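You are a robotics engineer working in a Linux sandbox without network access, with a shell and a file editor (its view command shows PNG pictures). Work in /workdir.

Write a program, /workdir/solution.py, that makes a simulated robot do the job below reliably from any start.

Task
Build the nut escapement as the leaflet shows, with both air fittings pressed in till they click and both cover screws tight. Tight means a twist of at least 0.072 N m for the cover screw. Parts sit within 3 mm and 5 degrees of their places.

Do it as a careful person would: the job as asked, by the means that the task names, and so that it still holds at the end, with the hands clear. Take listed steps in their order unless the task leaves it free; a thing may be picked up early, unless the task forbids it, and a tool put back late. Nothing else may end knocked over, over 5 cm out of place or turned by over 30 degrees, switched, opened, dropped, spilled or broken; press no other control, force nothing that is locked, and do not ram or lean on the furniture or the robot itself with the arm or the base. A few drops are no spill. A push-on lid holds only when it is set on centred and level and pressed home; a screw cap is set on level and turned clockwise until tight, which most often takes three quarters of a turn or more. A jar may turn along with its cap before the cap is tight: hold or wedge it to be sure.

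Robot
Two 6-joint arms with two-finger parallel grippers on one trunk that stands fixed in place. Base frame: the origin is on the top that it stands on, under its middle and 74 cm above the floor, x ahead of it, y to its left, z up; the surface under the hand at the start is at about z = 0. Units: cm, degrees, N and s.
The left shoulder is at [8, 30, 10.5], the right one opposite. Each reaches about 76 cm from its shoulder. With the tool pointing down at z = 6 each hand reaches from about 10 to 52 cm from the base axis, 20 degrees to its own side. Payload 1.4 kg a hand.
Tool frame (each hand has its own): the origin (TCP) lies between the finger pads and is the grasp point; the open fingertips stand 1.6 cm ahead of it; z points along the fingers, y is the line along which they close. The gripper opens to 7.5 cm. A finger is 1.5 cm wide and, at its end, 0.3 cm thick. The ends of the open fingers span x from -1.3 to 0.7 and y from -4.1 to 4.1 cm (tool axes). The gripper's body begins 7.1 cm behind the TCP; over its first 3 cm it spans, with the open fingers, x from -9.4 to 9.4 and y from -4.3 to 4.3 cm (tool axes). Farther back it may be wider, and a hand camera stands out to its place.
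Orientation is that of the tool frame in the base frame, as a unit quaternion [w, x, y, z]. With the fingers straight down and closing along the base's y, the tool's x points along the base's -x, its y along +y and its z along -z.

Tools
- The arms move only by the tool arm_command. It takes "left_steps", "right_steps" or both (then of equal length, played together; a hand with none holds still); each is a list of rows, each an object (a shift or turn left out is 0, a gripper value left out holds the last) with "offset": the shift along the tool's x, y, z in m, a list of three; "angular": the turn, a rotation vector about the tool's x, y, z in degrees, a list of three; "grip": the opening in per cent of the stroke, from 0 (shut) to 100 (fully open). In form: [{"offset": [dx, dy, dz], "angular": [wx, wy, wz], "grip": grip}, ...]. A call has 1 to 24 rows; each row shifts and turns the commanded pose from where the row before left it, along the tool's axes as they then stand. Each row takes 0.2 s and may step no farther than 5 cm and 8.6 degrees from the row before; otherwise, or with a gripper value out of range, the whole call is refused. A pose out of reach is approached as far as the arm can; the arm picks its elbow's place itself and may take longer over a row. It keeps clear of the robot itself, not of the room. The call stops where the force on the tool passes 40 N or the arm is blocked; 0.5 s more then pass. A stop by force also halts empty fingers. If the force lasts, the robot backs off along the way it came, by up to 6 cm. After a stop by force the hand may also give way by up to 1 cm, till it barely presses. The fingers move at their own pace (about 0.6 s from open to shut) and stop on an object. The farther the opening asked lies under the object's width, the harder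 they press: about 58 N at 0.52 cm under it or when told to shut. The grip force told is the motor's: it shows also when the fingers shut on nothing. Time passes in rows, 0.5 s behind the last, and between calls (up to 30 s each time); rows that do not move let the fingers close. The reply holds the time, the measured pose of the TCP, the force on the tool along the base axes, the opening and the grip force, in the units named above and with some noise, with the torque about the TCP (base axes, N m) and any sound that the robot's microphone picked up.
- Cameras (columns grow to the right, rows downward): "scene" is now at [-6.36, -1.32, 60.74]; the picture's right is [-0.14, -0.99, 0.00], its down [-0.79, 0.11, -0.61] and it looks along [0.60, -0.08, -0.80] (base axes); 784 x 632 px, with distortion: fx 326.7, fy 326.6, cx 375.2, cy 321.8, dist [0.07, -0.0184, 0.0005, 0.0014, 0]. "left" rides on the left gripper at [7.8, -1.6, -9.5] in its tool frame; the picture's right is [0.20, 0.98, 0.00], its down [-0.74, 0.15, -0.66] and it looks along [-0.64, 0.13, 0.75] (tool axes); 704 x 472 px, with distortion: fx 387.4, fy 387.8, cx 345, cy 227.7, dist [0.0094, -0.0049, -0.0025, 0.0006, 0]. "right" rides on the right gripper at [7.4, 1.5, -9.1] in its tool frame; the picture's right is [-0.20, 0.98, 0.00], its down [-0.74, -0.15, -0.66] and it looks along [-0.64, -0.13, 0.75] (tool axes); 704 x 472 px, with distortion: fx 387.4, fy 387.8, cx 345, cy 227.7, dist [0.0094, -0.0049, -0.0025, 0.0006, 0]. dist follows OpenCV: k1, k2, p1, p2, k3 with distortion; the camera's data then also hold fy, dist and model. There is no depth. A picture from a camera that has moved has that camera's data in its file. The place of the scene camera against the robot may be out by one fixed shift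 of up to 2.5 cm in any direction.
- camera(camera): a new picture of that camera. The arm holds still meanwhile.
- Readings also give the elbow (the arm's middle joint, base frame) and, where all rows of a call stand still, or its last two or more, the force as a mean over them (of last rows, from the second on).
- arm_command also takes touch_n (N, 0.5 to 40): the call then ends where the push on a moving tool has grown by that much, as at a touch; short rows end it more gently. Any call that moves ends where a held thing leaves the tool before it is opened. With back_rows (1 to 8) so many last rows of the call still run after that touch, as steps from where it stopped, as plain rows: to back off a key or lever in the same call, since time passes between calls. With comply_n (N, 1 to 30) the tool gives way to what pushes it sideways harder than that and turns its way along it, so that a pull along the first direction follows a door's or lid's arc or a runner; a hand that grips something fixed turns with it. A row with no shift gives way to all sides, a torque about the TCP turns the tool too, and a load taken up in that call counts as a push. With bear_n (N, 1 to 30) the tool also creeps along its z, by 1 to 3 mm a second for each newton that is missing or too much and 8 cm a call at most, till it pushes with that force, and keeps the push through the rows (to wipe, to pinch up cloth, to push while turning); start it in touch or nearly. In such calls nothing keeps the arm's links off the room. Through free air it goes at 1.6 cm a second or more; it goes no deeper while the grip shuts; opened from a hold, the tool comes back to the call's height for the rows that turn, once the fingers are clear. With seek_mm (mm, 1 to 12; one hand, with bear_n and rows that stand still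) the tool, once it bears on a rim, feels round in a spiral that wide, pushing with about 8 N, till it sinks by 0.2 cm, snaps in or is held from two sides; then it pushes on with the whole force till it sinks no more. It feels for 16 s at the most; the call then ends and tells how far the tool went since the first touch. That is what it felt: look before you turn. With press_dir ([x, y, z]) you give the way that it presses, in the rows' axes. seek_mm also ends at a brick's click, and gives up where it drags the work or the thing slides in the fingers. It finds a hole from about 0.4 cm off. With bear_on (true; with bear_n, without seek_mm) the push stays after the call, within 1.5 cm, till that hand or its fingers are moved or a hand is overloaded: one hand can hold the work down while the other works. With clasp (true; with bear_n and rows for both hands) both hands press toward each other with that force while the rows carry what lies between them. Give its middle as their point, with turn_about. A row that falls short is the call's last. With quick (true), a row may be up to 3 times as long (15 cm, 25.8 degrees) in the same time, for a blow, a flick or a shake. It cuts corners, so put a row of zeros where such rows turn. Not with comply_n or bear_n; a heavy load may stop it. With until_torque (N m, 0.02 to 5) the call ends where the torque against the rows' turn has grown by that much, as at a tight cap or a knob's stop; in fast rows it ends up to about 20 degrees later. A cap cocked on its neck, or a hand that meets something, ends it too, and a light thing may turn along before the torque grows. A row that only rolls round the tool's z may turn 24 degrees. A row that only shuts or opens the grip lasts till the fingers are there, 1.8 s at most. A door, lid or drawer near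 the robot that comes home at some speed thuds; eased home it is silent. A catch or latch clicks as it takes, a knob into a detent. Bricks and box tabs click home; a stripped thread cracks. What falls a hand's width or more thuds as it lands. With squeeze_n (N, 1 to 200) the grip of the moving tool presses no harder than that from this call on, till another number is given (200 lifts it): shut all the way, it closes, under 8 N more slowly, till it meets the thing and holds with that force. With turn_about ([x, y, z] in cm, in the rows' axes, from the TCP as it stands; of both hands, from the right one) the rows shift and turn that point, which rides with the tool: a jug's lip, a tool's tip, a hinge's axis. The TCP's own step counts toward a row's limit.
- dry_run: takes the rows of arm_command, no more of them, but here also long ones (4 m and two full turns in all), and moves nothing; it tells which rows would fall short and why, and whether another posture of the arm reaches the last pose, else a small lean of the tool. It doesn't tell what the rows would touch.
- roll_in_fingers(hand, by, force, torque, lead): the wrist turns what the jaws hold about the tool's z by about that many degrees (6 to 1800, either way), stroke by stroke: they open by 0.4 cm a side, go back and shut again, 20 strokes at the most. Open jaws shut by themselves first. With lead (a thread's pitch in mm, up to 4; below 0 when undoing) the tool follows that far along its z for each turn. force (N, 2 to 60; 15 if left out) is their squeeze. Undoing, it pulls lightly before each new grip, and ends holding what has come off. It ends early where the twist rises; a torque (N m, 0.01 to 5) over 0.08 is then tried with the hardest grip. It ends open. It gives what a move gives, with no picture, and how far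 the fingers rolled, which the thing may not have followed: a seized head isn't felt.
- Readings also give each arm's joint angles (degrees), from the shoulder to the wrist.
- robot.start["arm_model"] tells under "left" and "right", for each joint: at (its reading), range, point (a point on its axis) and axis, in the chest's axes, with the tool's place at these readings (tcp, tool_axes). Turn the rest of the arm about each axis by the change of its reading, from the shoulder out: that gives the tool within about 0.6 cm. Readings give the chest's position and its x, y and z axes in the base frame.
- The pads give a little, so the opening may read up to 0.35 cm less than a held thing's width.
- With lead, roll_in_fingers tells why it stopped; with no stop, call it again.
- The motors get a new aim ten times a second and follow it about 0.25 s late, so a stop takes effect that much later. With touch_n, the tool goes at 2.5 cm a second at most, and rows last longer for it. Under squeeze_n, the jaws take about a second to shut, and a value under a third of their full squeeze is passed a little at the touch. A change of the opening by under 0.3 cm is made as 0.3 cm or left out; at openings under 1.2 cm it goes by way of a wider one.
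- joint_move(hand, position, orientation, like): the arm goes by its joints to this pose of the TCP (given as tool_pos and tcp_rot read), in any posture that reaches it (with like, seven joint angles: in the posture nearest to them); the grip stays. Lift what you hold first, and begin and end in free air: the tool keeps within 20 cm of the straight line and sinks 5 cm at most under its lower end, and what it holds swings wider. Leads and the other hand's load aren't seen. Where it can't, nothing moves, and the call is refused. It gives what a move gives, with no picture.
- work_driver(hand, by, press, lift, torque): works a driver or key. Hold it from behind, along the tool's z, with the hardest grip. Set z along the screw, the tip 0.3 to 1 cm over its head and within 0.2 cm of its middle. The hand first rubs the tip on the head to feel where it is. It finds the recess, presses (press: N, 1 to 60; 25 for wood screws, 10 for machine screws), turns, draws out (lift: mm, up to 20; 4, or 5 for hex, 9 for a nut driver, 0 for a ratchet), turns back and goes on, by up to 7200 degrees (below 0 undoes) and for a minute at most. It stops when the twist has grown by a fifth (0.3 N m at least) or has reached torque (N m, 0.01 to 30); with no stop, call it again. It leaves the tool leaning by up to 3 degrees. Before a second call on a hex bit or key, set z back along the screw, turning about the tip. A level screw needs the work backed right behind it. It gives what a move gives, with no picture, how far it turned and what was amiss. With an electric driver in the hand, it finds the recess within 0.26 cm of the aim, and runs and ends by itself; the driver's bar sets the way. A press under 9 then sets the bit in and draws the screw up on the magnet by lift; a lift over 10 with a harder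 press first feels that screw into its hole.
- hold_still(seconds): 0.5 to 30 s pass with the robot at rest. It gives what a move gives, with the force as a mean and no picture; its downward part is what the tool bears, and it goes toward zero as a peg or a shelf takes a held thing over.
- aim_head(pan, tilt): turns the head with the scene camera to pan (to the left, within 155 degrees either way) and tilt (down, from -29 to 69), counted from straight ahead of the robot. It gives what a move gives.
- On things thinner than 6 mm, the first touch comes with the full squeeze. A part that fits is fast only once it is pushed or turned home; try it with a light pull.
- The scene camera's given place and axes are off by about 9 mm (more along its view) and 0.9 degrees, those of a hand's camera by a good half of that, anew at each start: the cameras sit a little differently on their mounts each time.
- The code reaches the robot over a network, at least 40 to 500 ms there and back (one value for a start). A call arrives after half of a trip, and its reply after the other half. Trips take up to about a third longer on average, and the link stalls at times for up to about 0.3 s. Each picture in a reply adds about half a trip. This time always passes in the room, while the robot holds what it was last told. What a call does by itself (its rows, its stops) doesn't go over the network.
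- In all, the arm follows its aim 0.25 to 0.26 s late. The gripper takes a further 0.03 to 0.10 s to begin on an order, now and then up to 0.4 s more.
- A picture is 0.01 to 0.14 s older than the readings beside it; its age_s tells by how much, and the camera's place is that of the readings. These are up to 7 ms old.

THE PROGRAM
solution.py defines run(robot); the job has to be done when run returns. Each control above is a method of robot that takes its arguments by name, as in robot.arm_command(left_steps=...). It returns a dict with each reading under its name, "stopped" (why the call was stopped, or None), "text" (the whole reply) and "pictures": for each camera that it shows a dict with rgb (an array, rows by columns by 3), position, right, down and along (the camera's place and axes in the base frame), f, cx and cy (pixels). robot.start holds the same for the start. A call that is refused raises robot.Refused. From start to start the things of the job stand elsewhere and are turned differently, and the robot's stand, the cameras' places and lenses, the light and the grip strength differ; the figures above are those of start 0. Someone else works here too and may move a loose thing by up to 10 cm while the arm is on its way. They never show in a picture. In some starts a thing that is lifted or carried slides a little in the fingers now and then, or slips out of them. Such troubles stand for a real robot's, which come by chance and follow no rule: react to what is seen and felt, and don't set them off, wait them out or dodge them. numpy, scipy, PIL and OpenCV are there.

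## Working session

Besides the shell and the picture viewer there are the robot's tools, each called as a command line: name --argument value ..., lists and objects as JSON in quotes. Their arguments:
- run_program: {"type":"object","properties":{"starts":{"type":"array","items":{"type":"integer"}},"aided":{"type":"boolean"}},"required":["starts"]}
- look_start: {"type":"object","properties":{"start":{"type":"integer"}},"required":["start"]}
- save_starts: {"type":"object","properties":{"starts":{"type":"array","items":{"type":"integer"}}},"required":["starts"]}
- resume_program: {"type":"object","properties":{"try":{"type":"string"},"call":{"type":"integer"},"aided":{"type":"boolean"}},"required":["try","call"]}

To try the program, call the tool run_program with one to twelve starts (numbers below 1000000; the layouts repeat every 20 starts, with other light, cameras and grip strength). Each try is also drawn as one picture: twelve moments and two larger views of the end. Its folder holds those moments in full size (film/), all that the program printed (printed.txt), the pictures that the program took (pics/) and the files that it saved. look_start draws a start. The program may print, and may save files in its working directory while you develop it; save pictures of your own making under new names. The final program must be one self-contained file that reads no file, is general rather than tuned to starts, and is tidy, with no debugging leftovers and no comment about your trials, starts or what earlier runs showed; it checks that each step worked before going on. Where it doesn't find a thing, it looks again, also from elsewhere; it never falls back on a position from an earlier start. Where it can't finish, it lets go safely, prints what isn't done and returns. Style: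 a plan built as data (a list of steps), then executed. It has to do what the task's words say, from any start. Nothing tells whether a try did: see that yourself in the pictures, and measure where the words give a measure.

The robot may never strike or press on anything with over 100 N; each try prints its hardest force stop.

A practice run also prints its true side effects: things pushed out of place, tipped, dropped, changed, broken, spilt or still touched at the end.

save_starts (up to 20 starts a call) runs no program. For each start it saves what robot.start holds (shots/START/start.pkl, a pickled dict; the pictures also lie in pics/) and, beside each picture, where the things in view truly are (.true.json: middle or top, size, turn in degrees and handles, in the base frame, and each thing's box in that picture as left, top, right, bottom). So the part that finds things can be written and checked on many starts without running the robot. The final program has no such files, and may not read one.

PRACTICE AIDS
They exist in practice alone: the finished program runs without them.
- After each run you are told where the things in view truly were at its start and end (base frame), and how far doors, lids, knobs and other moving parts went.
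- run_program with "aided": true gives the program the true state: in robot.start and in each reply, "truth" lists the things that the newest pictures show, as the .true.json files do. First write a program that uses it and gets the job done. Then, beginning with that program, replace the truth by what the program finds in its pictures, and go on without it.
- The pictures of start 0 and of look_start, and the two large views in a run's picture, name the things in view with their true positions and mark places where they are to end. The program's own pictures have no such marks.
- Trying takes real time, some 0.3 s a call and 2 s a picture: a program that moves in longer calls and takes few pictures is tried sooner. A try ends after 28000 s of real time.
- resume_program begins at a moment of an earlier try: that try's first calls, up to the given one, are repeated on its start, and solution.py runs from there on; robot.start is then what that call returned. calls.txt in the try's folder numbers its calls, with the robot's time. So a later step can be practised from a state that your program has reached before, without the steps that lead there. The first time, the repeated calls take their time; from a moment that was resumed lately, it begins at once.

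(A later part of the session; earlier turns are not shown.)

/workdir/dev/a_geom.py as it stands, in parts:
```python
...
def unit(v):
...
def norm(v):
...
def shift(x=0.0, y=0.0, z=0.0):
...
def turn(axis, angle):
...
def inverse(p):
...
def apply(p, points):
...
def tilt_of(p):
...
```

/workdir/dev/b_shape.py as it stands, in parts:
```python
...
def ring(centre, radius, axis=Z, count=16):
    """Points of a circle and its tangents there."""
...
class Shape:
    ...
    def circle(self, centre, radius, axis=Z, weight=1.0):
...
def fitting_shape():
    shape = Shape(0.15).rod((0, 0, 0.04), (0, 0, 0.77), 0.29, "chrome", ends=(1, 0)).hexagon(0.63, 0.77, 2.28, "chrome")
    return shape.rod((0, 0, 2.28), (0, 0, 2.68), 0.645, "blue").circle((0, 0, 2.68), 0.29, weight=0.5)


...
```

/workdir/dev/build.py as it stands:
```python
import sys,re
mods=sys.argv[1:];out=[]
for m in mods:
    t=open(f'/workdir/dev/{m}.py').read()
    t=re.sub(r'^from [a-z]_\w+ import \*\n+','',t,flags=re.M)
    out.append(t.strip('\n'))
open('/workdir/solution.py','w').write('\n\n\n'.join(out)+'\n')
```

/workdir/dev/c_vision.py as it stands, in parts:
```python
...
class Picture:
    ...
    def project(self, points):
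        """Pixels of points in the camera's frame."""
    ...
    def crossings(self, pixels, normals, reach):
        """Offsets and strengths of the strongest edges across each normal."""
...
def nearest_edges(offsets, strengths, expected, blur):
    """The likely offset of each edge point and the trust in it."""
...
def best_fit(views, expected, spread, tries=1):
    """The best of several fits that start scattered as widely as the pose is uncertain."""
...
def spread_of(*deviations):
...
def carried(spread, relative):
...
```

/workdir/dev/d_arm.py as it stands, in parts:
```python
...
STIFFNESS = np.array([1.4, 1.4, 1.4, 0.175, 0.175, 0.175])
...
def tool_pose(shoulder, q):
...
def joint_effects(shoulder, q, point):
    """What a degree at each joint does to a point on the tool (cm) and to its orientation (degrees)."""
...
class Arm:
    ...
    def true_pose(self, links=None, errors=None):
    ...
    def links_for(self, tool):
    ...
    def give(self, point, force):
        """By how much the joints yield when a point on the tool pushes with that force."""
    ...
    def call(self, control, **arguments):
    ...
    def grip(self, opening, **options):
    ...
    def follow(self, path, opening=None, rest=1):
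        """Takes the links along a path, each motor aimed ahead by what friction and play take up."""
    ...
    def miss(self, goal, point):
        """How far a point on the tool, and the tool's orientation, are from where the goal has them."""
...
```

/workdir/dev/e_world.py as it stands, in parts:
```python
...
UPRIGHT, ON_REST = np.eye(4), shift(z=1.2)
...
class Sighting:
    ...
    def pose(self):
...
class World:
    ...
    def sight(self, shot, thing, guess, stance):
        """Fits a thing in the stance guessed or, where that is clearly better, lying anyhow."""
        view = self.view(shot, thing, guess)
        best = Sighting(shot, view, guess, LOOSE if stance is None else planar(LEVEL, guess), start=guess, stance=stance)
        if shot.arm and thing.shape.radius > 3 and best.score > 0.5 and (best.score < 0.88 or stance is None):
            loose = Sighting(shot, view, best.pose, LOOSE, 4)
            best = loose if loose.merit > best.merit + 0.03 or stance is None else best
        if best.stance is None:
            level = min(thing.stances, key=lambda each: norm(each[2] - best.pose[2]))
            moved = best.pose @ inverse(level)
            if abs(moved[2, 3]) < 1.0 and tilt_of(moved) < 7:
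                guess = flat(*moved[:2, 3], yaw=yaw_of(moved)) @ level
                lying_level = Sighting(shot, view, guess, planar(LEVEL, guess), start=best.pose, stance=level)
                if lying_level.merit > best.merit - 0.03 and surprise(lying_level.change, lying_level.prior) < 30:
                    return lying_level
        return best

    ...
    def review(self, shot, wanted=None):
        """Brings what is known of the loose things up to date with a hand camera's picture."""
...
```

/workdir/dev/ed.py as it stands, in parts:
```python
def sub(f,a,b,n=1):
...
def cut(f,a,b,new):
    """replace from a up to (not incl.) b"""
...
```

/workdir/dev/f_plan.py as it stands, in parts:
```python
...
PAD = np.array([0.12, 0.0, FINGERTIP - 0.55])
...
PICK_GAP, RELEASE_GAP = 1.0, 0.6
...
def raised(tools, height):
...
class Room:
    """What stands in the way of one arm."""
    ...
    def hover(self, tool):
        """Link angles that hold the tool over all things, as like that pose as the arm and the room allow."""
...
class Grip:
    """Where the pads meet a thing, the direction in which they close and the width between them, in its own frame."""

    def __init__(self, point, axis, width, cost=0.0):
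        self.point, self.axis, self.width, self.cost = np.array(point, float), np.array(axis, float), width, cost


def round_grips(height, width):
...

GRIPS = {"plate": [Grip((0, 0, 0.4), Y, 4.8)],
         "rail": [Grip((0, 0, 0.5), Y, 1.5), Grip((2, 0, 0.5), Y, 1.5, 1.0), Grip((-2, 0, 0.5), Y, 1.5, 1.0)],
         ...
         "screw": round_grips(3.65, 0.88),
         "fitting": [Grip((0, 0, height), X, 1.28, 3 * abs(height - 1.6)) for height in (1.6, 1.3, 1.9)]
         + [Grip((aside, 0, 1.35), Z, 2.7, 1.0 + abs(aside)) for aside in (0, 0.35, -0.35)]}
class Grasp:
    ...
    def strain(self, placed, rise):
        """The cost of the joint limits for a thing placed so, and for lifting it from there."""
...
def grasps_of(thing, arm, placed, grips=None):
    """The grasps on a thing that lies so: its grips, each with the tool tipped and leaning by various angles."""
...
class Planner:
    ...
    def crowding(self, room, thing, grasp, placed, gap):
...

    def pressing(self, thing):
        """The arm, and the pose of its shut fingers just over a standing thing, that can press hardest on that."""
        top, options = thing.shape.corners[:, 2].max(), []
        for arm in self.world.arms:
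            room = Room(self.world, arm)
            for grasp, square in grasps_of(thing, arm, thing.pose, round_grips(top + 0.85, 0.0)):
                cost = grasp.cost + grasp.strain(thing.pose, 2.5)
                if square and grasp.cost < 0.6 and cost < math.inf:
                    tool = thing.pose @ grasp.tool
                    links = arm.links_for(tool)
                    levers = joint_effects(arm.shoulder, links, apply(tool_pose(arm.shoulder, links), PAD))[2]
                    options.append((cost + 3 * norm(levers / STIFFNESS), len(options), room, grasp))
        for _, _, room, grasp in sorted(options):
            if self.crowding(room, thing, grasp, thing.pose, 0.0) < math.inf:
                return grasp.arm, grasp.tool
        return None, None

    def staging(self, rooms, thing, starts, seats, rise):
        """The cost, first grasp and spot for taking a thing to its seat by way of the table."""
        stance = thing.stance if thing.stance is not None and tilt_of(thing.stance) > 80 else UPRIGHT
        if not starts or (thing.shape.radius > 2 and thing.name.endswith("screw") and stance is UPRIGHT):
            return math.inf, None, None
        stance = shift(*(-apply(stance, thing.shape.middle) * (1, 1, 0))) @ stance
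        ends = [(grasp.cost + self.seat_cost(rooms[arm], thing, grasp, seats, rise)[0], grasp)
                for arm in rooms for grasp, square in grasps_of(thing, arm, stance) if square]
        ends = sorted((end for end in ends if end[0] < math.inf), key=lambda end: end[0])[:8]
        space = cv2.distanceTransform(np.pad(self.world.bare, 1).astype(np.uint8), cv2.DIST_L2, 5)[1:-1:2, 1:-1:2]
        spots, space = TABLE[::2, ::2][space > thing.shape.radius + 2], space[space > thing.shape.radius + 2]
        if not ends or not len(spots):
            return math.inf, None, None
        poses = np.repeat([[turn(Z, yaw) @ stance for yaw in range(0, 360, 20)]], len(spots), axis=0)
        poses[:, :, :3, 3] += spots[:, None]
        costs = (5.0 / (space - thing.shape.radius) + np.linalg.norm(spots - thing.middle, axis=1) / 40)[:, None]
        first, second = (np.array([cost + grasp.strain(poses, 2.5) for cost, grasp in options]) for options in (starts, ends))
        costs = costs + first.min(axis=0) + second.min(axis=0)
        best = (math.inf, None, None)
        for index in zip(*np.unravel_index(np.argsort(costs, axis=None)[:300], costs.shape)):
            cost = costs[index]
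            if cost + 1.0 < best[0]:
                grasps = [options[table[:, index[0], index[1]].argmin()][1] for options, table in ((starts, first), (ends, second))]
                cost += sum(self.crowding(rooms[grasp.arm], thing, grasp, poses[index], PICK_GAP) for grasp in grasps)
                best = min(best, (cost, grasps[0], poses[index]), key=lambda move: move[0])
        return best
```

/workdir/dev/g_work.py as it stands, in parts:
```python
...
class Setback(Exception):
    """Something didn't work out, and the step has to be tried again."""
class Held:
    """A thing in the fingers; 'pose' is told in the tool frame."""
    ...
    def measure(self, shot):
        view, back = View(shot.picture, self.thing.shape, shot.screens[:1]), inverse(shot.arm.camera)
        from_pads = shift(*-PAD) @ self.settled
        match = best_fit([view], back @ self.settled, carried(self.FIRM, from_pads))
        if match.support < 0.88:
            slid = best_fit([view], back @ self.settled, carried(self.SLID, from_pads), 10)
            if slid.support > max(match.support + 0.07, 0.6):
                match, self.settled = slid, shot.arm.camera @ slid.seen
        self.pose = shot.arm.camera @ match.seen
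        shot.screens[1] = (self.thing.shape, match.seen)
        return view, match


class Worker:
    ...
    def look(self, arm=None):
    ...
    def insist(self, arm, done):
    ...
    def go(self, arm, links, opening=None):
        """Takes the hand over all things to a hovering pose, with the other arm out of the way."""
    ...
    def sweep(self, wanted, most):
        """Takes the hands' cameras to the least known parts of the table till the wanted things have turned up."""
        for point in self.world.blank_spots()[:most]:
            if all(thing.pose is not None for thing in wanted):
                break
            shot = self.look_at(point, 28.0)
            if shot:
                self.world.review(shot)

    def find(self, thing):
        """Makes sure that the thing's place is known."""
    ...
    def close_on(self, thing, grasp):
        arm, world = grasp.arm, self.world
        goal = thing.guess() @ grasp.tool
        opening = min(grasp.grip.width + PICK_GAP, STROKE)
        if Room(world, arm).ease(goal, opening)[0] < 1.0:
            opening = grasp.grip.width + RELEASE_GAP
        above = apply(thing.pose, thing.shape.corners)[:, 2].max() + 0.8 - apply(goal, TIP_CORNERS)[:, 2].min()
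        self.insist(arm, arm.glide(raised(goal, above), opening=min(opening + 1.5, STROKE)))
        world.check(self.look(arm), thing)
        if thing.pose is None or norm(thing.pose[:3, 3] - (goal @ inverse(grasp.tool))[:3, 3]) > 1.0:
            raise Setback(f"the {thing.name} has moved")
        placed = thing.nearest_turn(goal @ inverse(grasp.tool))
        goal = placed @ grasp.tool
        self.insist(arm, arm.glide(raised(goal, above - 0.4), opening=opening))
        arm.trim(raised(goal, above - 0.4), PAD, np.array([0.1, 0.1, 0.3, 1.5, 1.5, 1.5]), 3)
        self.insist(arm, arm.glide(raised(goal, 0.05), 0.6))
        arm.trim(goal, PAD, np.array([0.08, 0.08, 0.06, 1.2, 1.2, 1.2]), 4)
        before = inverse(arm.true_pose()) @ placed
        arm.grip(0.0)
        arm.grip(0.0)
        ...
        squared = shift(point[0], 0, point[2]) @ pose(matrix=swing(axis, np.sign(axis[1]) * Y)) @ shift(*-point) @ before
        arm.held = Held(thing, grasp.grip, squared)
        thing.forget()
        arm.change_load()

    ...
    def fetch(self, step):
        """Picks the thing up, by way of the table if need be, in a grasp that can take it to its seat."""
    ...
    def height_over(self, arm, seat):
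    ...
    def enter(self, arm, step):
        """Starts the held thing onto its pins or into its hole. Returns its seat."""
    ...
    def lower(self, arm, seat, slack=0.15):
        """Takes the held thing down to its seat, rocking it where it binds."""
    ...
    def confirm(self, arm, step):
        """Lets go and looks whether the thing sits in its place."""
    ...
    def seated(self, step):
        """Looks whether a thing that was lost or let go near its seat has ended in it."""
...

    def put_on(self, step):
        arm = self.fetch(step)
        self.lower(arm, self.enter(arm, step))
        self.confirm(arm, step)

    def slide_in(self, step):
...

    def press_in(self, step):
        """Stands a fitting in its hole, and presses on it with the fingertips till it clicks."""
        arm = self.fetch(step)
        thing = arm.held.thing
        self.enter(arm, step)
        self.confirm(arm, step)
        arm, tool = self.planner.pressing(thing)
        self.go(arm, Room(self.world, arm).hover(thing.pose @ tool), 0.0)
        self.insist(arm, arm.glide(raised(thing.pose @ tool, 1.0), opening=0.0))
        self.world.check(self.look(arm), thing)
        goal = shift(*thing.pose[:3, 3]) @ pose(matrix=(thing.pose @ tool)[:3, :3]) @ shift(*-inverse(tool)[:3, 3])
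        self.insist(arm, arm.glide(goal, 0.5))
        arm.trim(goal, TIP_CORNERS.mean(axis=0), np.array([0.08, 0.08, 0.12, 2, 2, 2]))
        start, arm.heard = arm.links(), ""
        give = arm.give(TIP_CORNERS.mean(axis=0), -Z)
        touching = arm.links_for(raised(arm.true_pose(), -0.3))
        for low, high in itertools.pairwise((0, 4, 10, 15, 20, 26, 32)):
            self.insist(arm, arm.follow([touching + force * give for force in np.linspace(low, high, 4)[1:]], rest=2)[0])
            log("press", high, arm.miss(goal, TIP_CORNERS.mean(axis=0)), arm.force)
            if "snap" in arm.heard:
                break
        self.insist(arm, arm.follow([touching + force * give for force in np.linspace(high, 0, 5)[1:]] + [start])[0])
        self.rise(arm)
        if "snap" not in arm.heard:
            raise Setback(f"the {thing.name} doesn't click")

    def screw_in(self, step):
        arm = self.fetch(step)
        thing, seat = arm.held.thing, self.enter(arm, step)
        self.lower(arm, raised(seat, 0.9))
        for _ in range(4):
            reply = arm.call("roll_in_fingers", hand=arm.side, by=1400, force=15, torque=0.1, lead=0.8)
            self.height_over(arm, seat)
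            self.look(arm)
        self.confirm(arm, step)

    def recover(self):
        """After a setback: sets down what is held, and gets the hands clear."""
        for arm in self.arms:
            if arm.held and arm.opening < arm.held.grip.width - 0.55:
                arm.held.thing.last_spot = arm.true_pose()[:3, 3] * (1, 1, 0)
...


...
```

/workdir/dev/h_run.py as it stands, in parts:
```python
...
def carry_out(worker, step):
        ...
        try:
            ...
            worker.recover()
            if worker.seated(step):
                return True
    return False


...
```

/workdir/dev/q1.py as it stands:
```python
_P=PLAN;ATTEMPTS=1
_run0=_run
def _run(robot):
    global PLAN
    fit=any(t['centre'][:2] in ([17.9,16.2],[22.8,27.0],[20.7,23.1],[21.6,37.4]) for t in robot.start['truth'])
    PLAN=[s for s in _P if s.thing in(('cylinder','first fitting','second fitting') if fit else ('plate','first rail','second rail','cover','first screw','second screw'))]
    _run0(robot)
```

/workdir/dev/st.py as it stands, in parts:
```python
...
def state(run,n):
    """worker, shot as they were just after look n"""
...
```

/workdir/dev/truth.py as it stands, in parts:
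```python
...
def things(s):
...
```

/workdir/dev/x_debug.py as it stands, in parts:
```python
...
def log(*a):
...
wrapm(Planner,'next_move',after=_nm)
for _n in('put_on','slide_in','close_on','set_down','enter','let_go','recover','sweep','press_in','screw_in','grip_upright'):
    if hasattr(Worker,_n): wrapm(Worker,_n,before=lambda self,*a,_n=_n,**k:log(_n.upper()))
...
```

View /workdir/tmp/a.png

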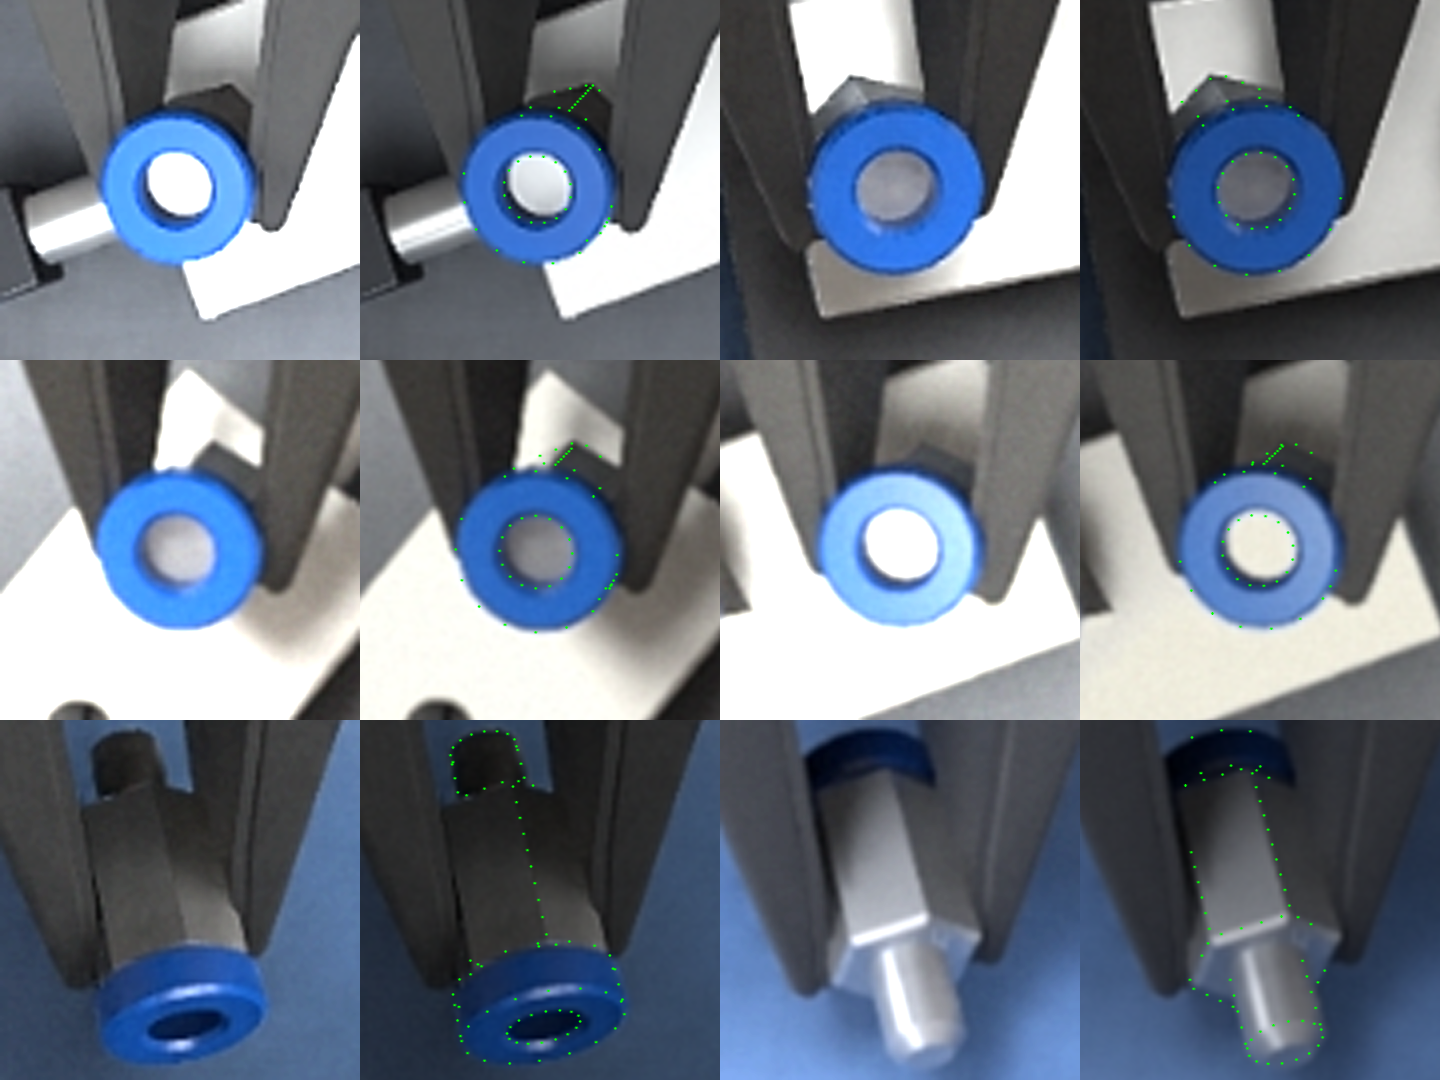

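```bash
cd /workdir/dev; cat > t32.py <<'EOF'
from st import *
for run,n,dz in [('019_start20',26,.19),('019_start20',25,.19),('019_start20',38,.28),('019_start20',39,.28),('019_start28',24,.18),('019_start28',23,.15),('019_start28',34,.27)]:
    k,sh=state(run,n);arm=sh.arm;h=arm.held;back=inverse(arm.camera);v,m=h.measure(sh);P=m.seen;pic=sh.picture
    c=apply(P,(0,0,2.68));P=shift(*(-unit(c)*dz))@P;out=[]
    for r0 in (.645,.31):
        pts,_=ring(np.array([0,0,2.68]),r0,count=48);u=pic.project(apply(P,pts));u2=pic.project(apply(P,pts*[1.01,1.01,1]));nrm=unit(u2-u);sc=np.linalg.norm(u2-u,axis=1)/(.01*r0)
        off,st=pic.crossings(u,nrm,3);o,t=nearest_edges(off,st,np.zeros(48),1.5)
        A=np.c_[sc,nrm];w=t*1.
        for _ in range(5):
            x=np.linalg.lstsq(A*w[:,None],o*w,rcond=None)[0];w=t/(1+((A@x-o)/.3)**2)
        out.append(r0+x[0])
    print(run,n,np.round(out,3).tolist())
EOF
python3 t32.py
```

```text
019_start20 26 [0.628, 0.307]
019_start20 25 [0.629, 0.307]
019_start20 38 [0.637, 0.297]
019_start20 39 [0.638, 0.296]
019_start28 24 [0.641, 0.302]
019_start28 23 [0.64, 0.302]
019_start28 34 [0.617, 0.313]
```

```bash
cd /workdir/dev; cat > /tmp/e3.py <<'EOF'
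import sys; sys.path.insert(0,'/workdir/dev')
from ed import *
sub('b_shape.py','0.645, "blue").circle((0, 0, 2.68), 0.29, weight=0.5)','0.632, "blue").circle((0, 0, 2.68), 0.303)')
sub('e_world.py','tilt_of(moved) < 7:','tilt_of(moved) < 12:')
sub('g_work.py','''                self.world.review(shot)

''','''                self.world.review(shot, wanted[0] if len(wanted) == 1 else None)

''')
sub('f_plan.py','''    """Where the pads meet a thing, the direction in which they close and the width between them, in its own frame."""

    def __init__(self, point, axis, width, cost=0.0):
        self.point, self.axis, self.width, self.cost = np.array(point, float), np.array(axis, float), width, cost
''','''    """Where the pads meet a thing, the direction in which they close, the width between them and how the thing
    moves as they do, all in its own frame."""

    def __init__(self, point, axis, width, cost=0.0, settling=UPRIGHT):
        self.point, self.axis, self.width = np.array(point, float), np.array(axis, float), width
        self.cost, self.settling = cost, settling
''')
sub('f_plan.py','GRIPS = {"plate"','ONTO_EDGE = shift(z=2.4) @ turn(X, 2) @ shift(z=-2.4) @ turn(Z, 30)\nGRIPS = {"plate"')
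sub('f_plan.py','1.28, 3 * abs(height - 1.6))','1.28, 3 * abs(height - 1.6), ONTO_EDGE)')
sub('g_work.py','Held(thing, grasp.grip, squared)','Held(thing, grasp.grip, squared @ grasp.grip.settling)')
sub('g_work.py','''        match = best_fit([view], back @ self.settled, carried(self.FIRM, from_pads))
        if match.support < 0.88:
            slid = best_fit([view], back @ self.settled, carried(self.SLID, from_pads), 10)
            if slid.support > max(match.support + 0.07, 0.6):''','''        rolling = spread_of(0, 0, 0, 0, 0, 8.0 * (self.thing.period <= 60))
        match = best_fit([view], back @ self.settled, carried(self.FIRM, from_pads) + rolling)
        if match.support < 0.88:
            slid = best_fit([view], back @ self.settled, carried(self.SLID, from_pads) + rolling, 10)
            if slid.support > max(match.support + 0.04 + 5 / max(slid.count, 1), 0.6):''')
cut('f_plan.py','    def pressing(self','    def staging(','''    def from_above(self, thing, grips, spent):
        """The grasp on a standing thing that can press hardest on it; it closes another way than the spent ones."""
        placed, options = thing.pose, []
        for arm in self.world.arms:
            room = Room(self.world, arm)
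            for grasp, square in grasps_of(thing, arm, placed, grips):
                cost = grasp.cost + grasp.strain(placed, 2.5) if square and grasp.cost < 0.6 else math.inf
                if cost < math.inf:
                    links = arm.links_for(placed @ grasp.tool)
                    levers = joint_effects(arm.shoulder, links, apply(tool_pose(arm.shoulder, links), PAD))[2]
                    cost += 3 * norm(levers / STIFFNESS) + sum(4 * (axis @ placed[:3, :3] @ grasp.grip.axis) ** 2 for axis in spent)
                    options.append((cost, len(options), room, grasp))
        for _, _, room, grasp in sorted(options):
            if self.crowding(room, thing, grasp, placed, PICK_GAP) < math.inf:
                return grasp
        return None

''')
cut('g_work.py','    def press_in(self','    def recover(','''    def press_in(self, step):
        """Stands a fitting in its hole, grips it anew from above and presses till it clicks."""
        thing, spent = self.world.things[step.thing], []
        if not thing.fitted:
            arm = self.fetch(step)
            self.enter(arm, step)
            self.confirm(arm, step)
        for _ in range(3):
            grasp = self.planner.from_above(thing, round_grips(1.9, 1.15), spent)
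            if grasp is None:
                raise Setback(f"no upright grasp fits the {thing.name}")
            arm = grasp.arm
            self.go(arm, Room(self.world, arm).hover(thing.pose @ grasp.tool))
            self.close_on(thing, grasp)
            spent.append(arm.true_pose()[:3, 1])
            clicked = self.press(arm)
            self.confirm(arm, step)
            if clicked:
                return
        raise Setback(f"the {thing.name} doesn't click")

    def press(self, arm):
        """Presses the held thing straight down, harder and harder, till it clicks. Tells whether it did."""
        start, give, arm.heard = arm.links(), arm.give(arm.held.pose[:3, 3], -Z), ""
        goal = arm.true_pose()
        for low, high in itertools.pairwise((0, 8, 14, 18, 22, 26, 31)):
            self.insist(arm, arm.follow([start + force * give for force in np.linspace(low, high, 4)[1:]], rest=2)[0])
            log("press", high, arm.miss(goal, PAD), arm.force)
            if "snap" in arm.heard:
                break
        self.insist(arm, arm.follow([start + force * give for force in np.linspace(high, 2.0, 5)[1:]])[0])
        return "snap" in arm.heard

    def screw_in(self, step):
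        arm = self.fetch(step)
        thing, seat = arm.held.thing, self.enter(arm, step)
        self.lower(arm, raised(seat, 0.9))
        held = arm.held
        for _ in range(4):
            reply = arm.call("roll_in_fingers", hand=arm.side, by=1400, force=15, torque=0.1, lead=0.8)
            self.height_over(arm, seat)
            arm.held = None
            self.look(arm)
            arm.held = held
            log("truth", [t for t in DBG["truth"] if "screw" in t["name"]], arm.opening)
        self.confirm(arm, step)

''')
sub('h_run.py','''            if worker.seated(step):
                return True
''','''            worker.seated(step)
''')
sub('g_work.py','''    def put_on(self, step):
        arm = self.fetch(step)
''','''    def put_on(self, step):
        if self.world.things[step.thing].fitted:
            return
        arm = self.fetch(step)
''')
sub('x_debug.py',",'grip_upright')",")")
EOF
python3 /tmp/e3.py; sed -i 's/ATTEMPTS=1/ATTEMPTS=2/' q1.py; sh b.sh q1
```

```text
(no output)
```

run_program --starts '[28,25,27]' --aided true

```text
start 28: the program ran to its end; ended at 489 s after 249 calls; force stops 0; side effects: none; picture: runs/020_start28/film.png
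truly, at the start (base frame, cm): brass wear plate middle [20.7, 23.1, 1.6], turned -104.0 degrees; track rail middle [27.0, 21.5, 1.7], turned -104.0 degrees; track rail middle [31.5, 20.4, 1.7], turned -104.0 degrees; amber cover middle [53.8, 37.3, 0.9], turned 88.0 degrees; white shuttle middle [28.3, -38.9, 1.4], turned -85.0 degrees; red guide middle [14.0, 0.9, 0.9], turned 147.0 degrees; air cylinder middle [13.0, -13.3, 1.4], turned 137.0 degrees; orange sensor middle [54.9, -25.3, 2.6], turned -100.0 degrees; air fitting middle [20.0, -6.8, 0.6], turned 45.0 degrees; air fitting middle [31.1, -26.4, 0.6], turned -165.0 degrees; cover screw middle [45.7, -12.9, 2.4], turned -84.0 degrees; cover screw middle [46.1, -17.3, 2.4], turned -84.0 degrees; fitting stand middle [38.0, -21.5, 1.2], turned -90.0 degrees; cover rest middle [48.1, 29.2, 0.6], turned -126.0 degrees; screw holder middle [45.9, -15.1, 1.3], turned -84.0 degrees; plate rest middle [25.1, 22.0, 0.6], turned -104.0 degrees
truly, at the end (base frame, cm): brass wear plate middle [20.7, 23.1, 1.6], turned -104.0 degrees; track rail middle [27.0, 21.5, 1.7], turned -104.0 degrees; track rail middle [31.5, 20.4, 1.7], turned -104.0 degrees; amber cover middle [53.8, 37.3, 0.9], turned 88.0 degrees; white shuttle middle [28.3, -38.9, 1.4], turned -85.0 degrees; red guide middle [14.0, 0.9, 0.9], turned 147.0 degrees; air cylinder middle [36.1, -2.2, 3.2], turned -91.0 degrees; orange sensor middle [54.9, -25.3, 2.6], turned -100.0 degrees; air fitting middle [36.2, -2.2, 5.2], turned -90.0 degrees; air fitting middle [38.8, -2.3, 5.2], turned 28.0 degrees; cover screw middle [45.7, -12.9, 2.4], turned -84.0 degrees; cover screw middle [46.1, -17.3, 2.4], turned -84.0 degrees; plate rest middle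 [25.1, 22.0, 0.6], turned -104.0 degrees; fitting stand middle [38.0, -21.5, 1.2], turned -90.0 degrees; cover rest middle [48.1, 29.2, 0.6], turned -126.0 degrees; screw holder middle [45.9, -15.1, 1.3], turned -84.0 degrees
fitted 3 pics 40 cpu 72

start 25: the program ran to its end; ended at 232 s after 124 calls; force stops 0; side effects: none; picture: runs/020_start25/film.png
truly, at the start (base frame, cm): brass wear plate middle [19.1, 8.3, 1.6], turned -72.0 degrees; track rail middle [25.2, 10.3, 1.7], turned -72.0 degrees; track rail middle [29.6, 11.7, 1.7], turned -72.0 degrees; amber cover middle [50.1, 24.4, 0.9], turned 18.0 degrees; white shuttle middle [27.5, -27.8, 1.4], turned -136.0 degrees; red guide middle [30.5, -42.6, 0.9], turned -137.0 degrees; air cylinder middle [13.1, -14.9, 1.4], turned -142.0 degrees; orange sensor middle [19.3, -19.5, 2.6], turned -12.0 degrees; air fitting middle [44.3, -35.7, 0.6], turned 81.0 degrees; air fitting middle [19.5, -34.8, 0.6], turned -42.0 degrees; cover screw middle [45.8, -26.0, 2.4], turned -85.0 degrees; cover screw middle [46.2, -30.3, 2.4], turned -85.0 degrees; fitting stand middle [38.0, -31.5, 1.2], turned -90.0 degrees; screw holder middle [46.0, -28.1, 1.3], turned -85.0 degrees; cover rest middle [46.5, 15.5, 0.6], turned -90.0 degrees; bench screwdriver middle [45.5, -10.6, 1.5], turned -90.0 degrees
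truly, at the end (base frame, cm): brass wear plate middle [29.5, -5.0, 2.2], turned -90.0 degrees; track rail middle [25.2, 10.3, 1.7], turned -72.0 degrees; track rail middle [27.8, -5.0, 3.1], turned -90.0 degrees; amber cover middle [50.1, 24.4, 0.9], turned 18.0 degrees; white shuttle middle [27.5, -27.8, 1.4], turned -136.0 degrees; red guide middle [30.5, -42.6, 0.9], turned -137.0 degrees; air cylinder middle [13.1, -14.9, 1.4], turned -142.0 degrees; orange sensor middle [19.3, -19.5, 2.6], turned -12.0 degrees; air fitting middle [44.3, -35.7, 0.6], turned 81.0 degrees; air fitting middle [19.5, -34.8, 0.6], turned -42.0 degrees; cover screw middle [45.8, -26.0, 2.4], turned -85.0 degrees; cover screw middle [46.2, -30.3, 2.4], turned -85.0 degrees; fitting stand middle [38.0, -31.5, 1.2], turned -90.0 degrees; screw holder middle [46.0, -28.1, 1.3], turned -85.0 degrees; plate rest middle [23.3, 9.7, 0.6], turned -72.0 degrees; cover rest middle [46.5, 15.5, 0.6], turned -90.0 degrees
Setback: no grasp fits the second rail where it lies.
Setback: no grasp fits the second rail where it lies.
Not done: second rail, cover, first screw, second screw.
fitted 2 pics 25 cpu 48

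start 27: the program ran to its end; ended at 377 s after 163 calls; force stops 0; side effects: none; picture: runs/020_start27/film.png
truly, at the start (base frame, cm): brass wear plate middle [20.5, 20.9, 1.6], turned -62.0 degrees; track rail middle [26.3, 24.0, 1.7], turned -62.0 degrees; track rail middle [30.3, 26.2, 1.7], turned -62.0 degrees; amber cover middle [46.6, 25.8, 1.8], turned -86.0 degrees; white shuttle middle [30.9, -26.8, 1.4], turned 5.0 degrees; red guide middle [19.1, -19.8, 0.9], turned 115.0 degrees; air cylinder middle [30.8, -41.8, 1.4], turned -34.0 degrees; orange sensor middle [26.3, -17.7, 2.6], turned -139.0 degrees; air fitting middle [51.3, -31.4, 0.6], turned 15.0 degrees; air fitting middle [23.8, -25.4, 0.6], turned -168.0 degrees; cover screw middle [47.8, -21.4, 2.4], turned -87.0 degrees; cover screw middle [48.0, -25.8, 2.4], turned -87.0 degrees; fitting stand middle [38.0, -26.5, 1.2], turned -90.0 degrees; cover rest middle [42.8, 21.5, 0.6], turned -90.0 degrees; screw holder middle [47.9, -23.6, 1.3], turned -87.0 degrees; plate rest middle [24.5, 23.1, 0.6], turned -62.0 degrees
truly, at the end (base frame, cm): brass wear plate middle [29.5, 0.0, 2.2], turned -90.0 degrees; track rail middle [27.8, 0.0, 3.1], turned -90.0 degrees; track rail middle [31.1, 0.0, 3.1], turned -90.0 degrees; amber cover middle [46.6, 25.8, 1.8], turned -86.0 degrees; white shuttle middle [30.9, -26.8, 1.4], turned 5.0 degrees; red guide middle [19.1, -19.8, 0.9], turned 115.0 degrees; air cylinder middle [30.8, -41.8, 1.4], turned -34.0 degrees; orange sensor middle [26.3, -17.7, 2.6], turned -139.0 degrees; air fitting middle [51.3, -31.4, 0.6], turned 15.0 degrees; air fitting middle [23.8, -25.4, 0.6], turned -168.0 degrees; plate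 rest middle [24.5, 23.1, 0.6], turned -62.0 degrees; fitting stand middle [38.0, -26.5, 1.2], turned -90.0 degrees; cover rest middle [42.8, 21.5, 0.6], turned -90.0 degrees; screw holder middle [47.9, -23.6, 1.3], turned -87.0 degrees
Setback: no grasp fits the cover where it lies.
Setback: no grasp fits the cover where it lies.
Not done: cover, first screw, second screw.
fitted 3 pics 38 cpu 103
```

```bash
cd /workdir/dev; ls; wc -l *.py; cat b.sh; ls ../runs | tail -20
```

```text
a_geom.py
b.sh
b_shape.py
ba.py
build.py
c_vision.py
d_arm.py
dbg.py
e_world.py
ed.py
f_plan.py
g_work.py
h_run.py
kin0.py
lg.sh
m_base.py
m_fing.py
m_fing2.py
m_p2.py
m_parts.py
mo.py
mock.py
mont.py
mv0.py
p1.py
p2.py
p3.py
p4.py
p5.py
p6.py
p7.py
parse4.py
q1.py
reach.py
rect.py
st.py
t1.py
t10.py
t11.py
t12.py
t13.py
t14.py
t15.py
t16.py
t17.py
t18.py
t19.py
t2.py
t20.py
t21.py
t22.py
t23.py
t24.py
t25.py
t3.py
t30.py
t31.py
t32.py
t4.py
t5.py
t6.py
t7.py
t8.py
t9.py
truth.py
vis0.py
x_debug.py
    96 a_geom.py
   295 b_shape.py
    35 ba.py
     7 build.py
   308 c_vision.py
   308 d_arm.py
    19 dbg.py
   336 e_world.py
     7 ed.py
   240 f_plan.py
   429 g_work.py
    51 h_run.py
    42 kin0.py
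    18 m_base.py
    55 m_fing.py
    38 m_fing2.py
    21 m_p2.py
    74 m_parts.py
     9 mo.py
    55 mock.py
    18 mont.py
    58 mv0.py
    15 p1.py
    28 p2.py
    39 p3.py
    47 p4.py
    19 p5.py
    24 p6.py
    20 p7.py
     8 parse4.py
     7 q1.py
    13 reach.py
    13 rect.py
    19 st.py
    11 t1.py
    24 t10.py
    11 t11.py
    16 t12.py
    26 t13.py
     6 t14.py
    18 t15.py
    22 t16.py
    46 t17.py
     8 t18.py
    10 t19.py
    10 t2.py
    31 t20.py
    13 t21.py
    11 t22.py
    28 t23.py
    18 t24.py
    16 t25.py
    31 t3.py
    10 t30.py
    14 t31.py
    12 t32.py
    17 t4.py
    28 t5.py
    13 t6.py
    30 t7.py
    18 t8.py
    27 t9.py
     6 truth.py
   141 vis0.py
    83 x_debug.py
  3526 total
cd /workdir/dev; python3 build.py a_geom b_shape c_vision d_arm e_world f_plan g_work h_run x_debug "$@"; cd /workdir/tmp; python3 -c "
import sys;sys.path.insert(0,'..');import solution"
014_start20
014_start22
014_start24
015_start24
016_start20
016_start24
017_start20
017_start24
018_start20
018_start23
018_start24
018_start28
019_start20
019_start23
019_start25
019_start27
019_start28
020_start25
020_start27
020_start28
```

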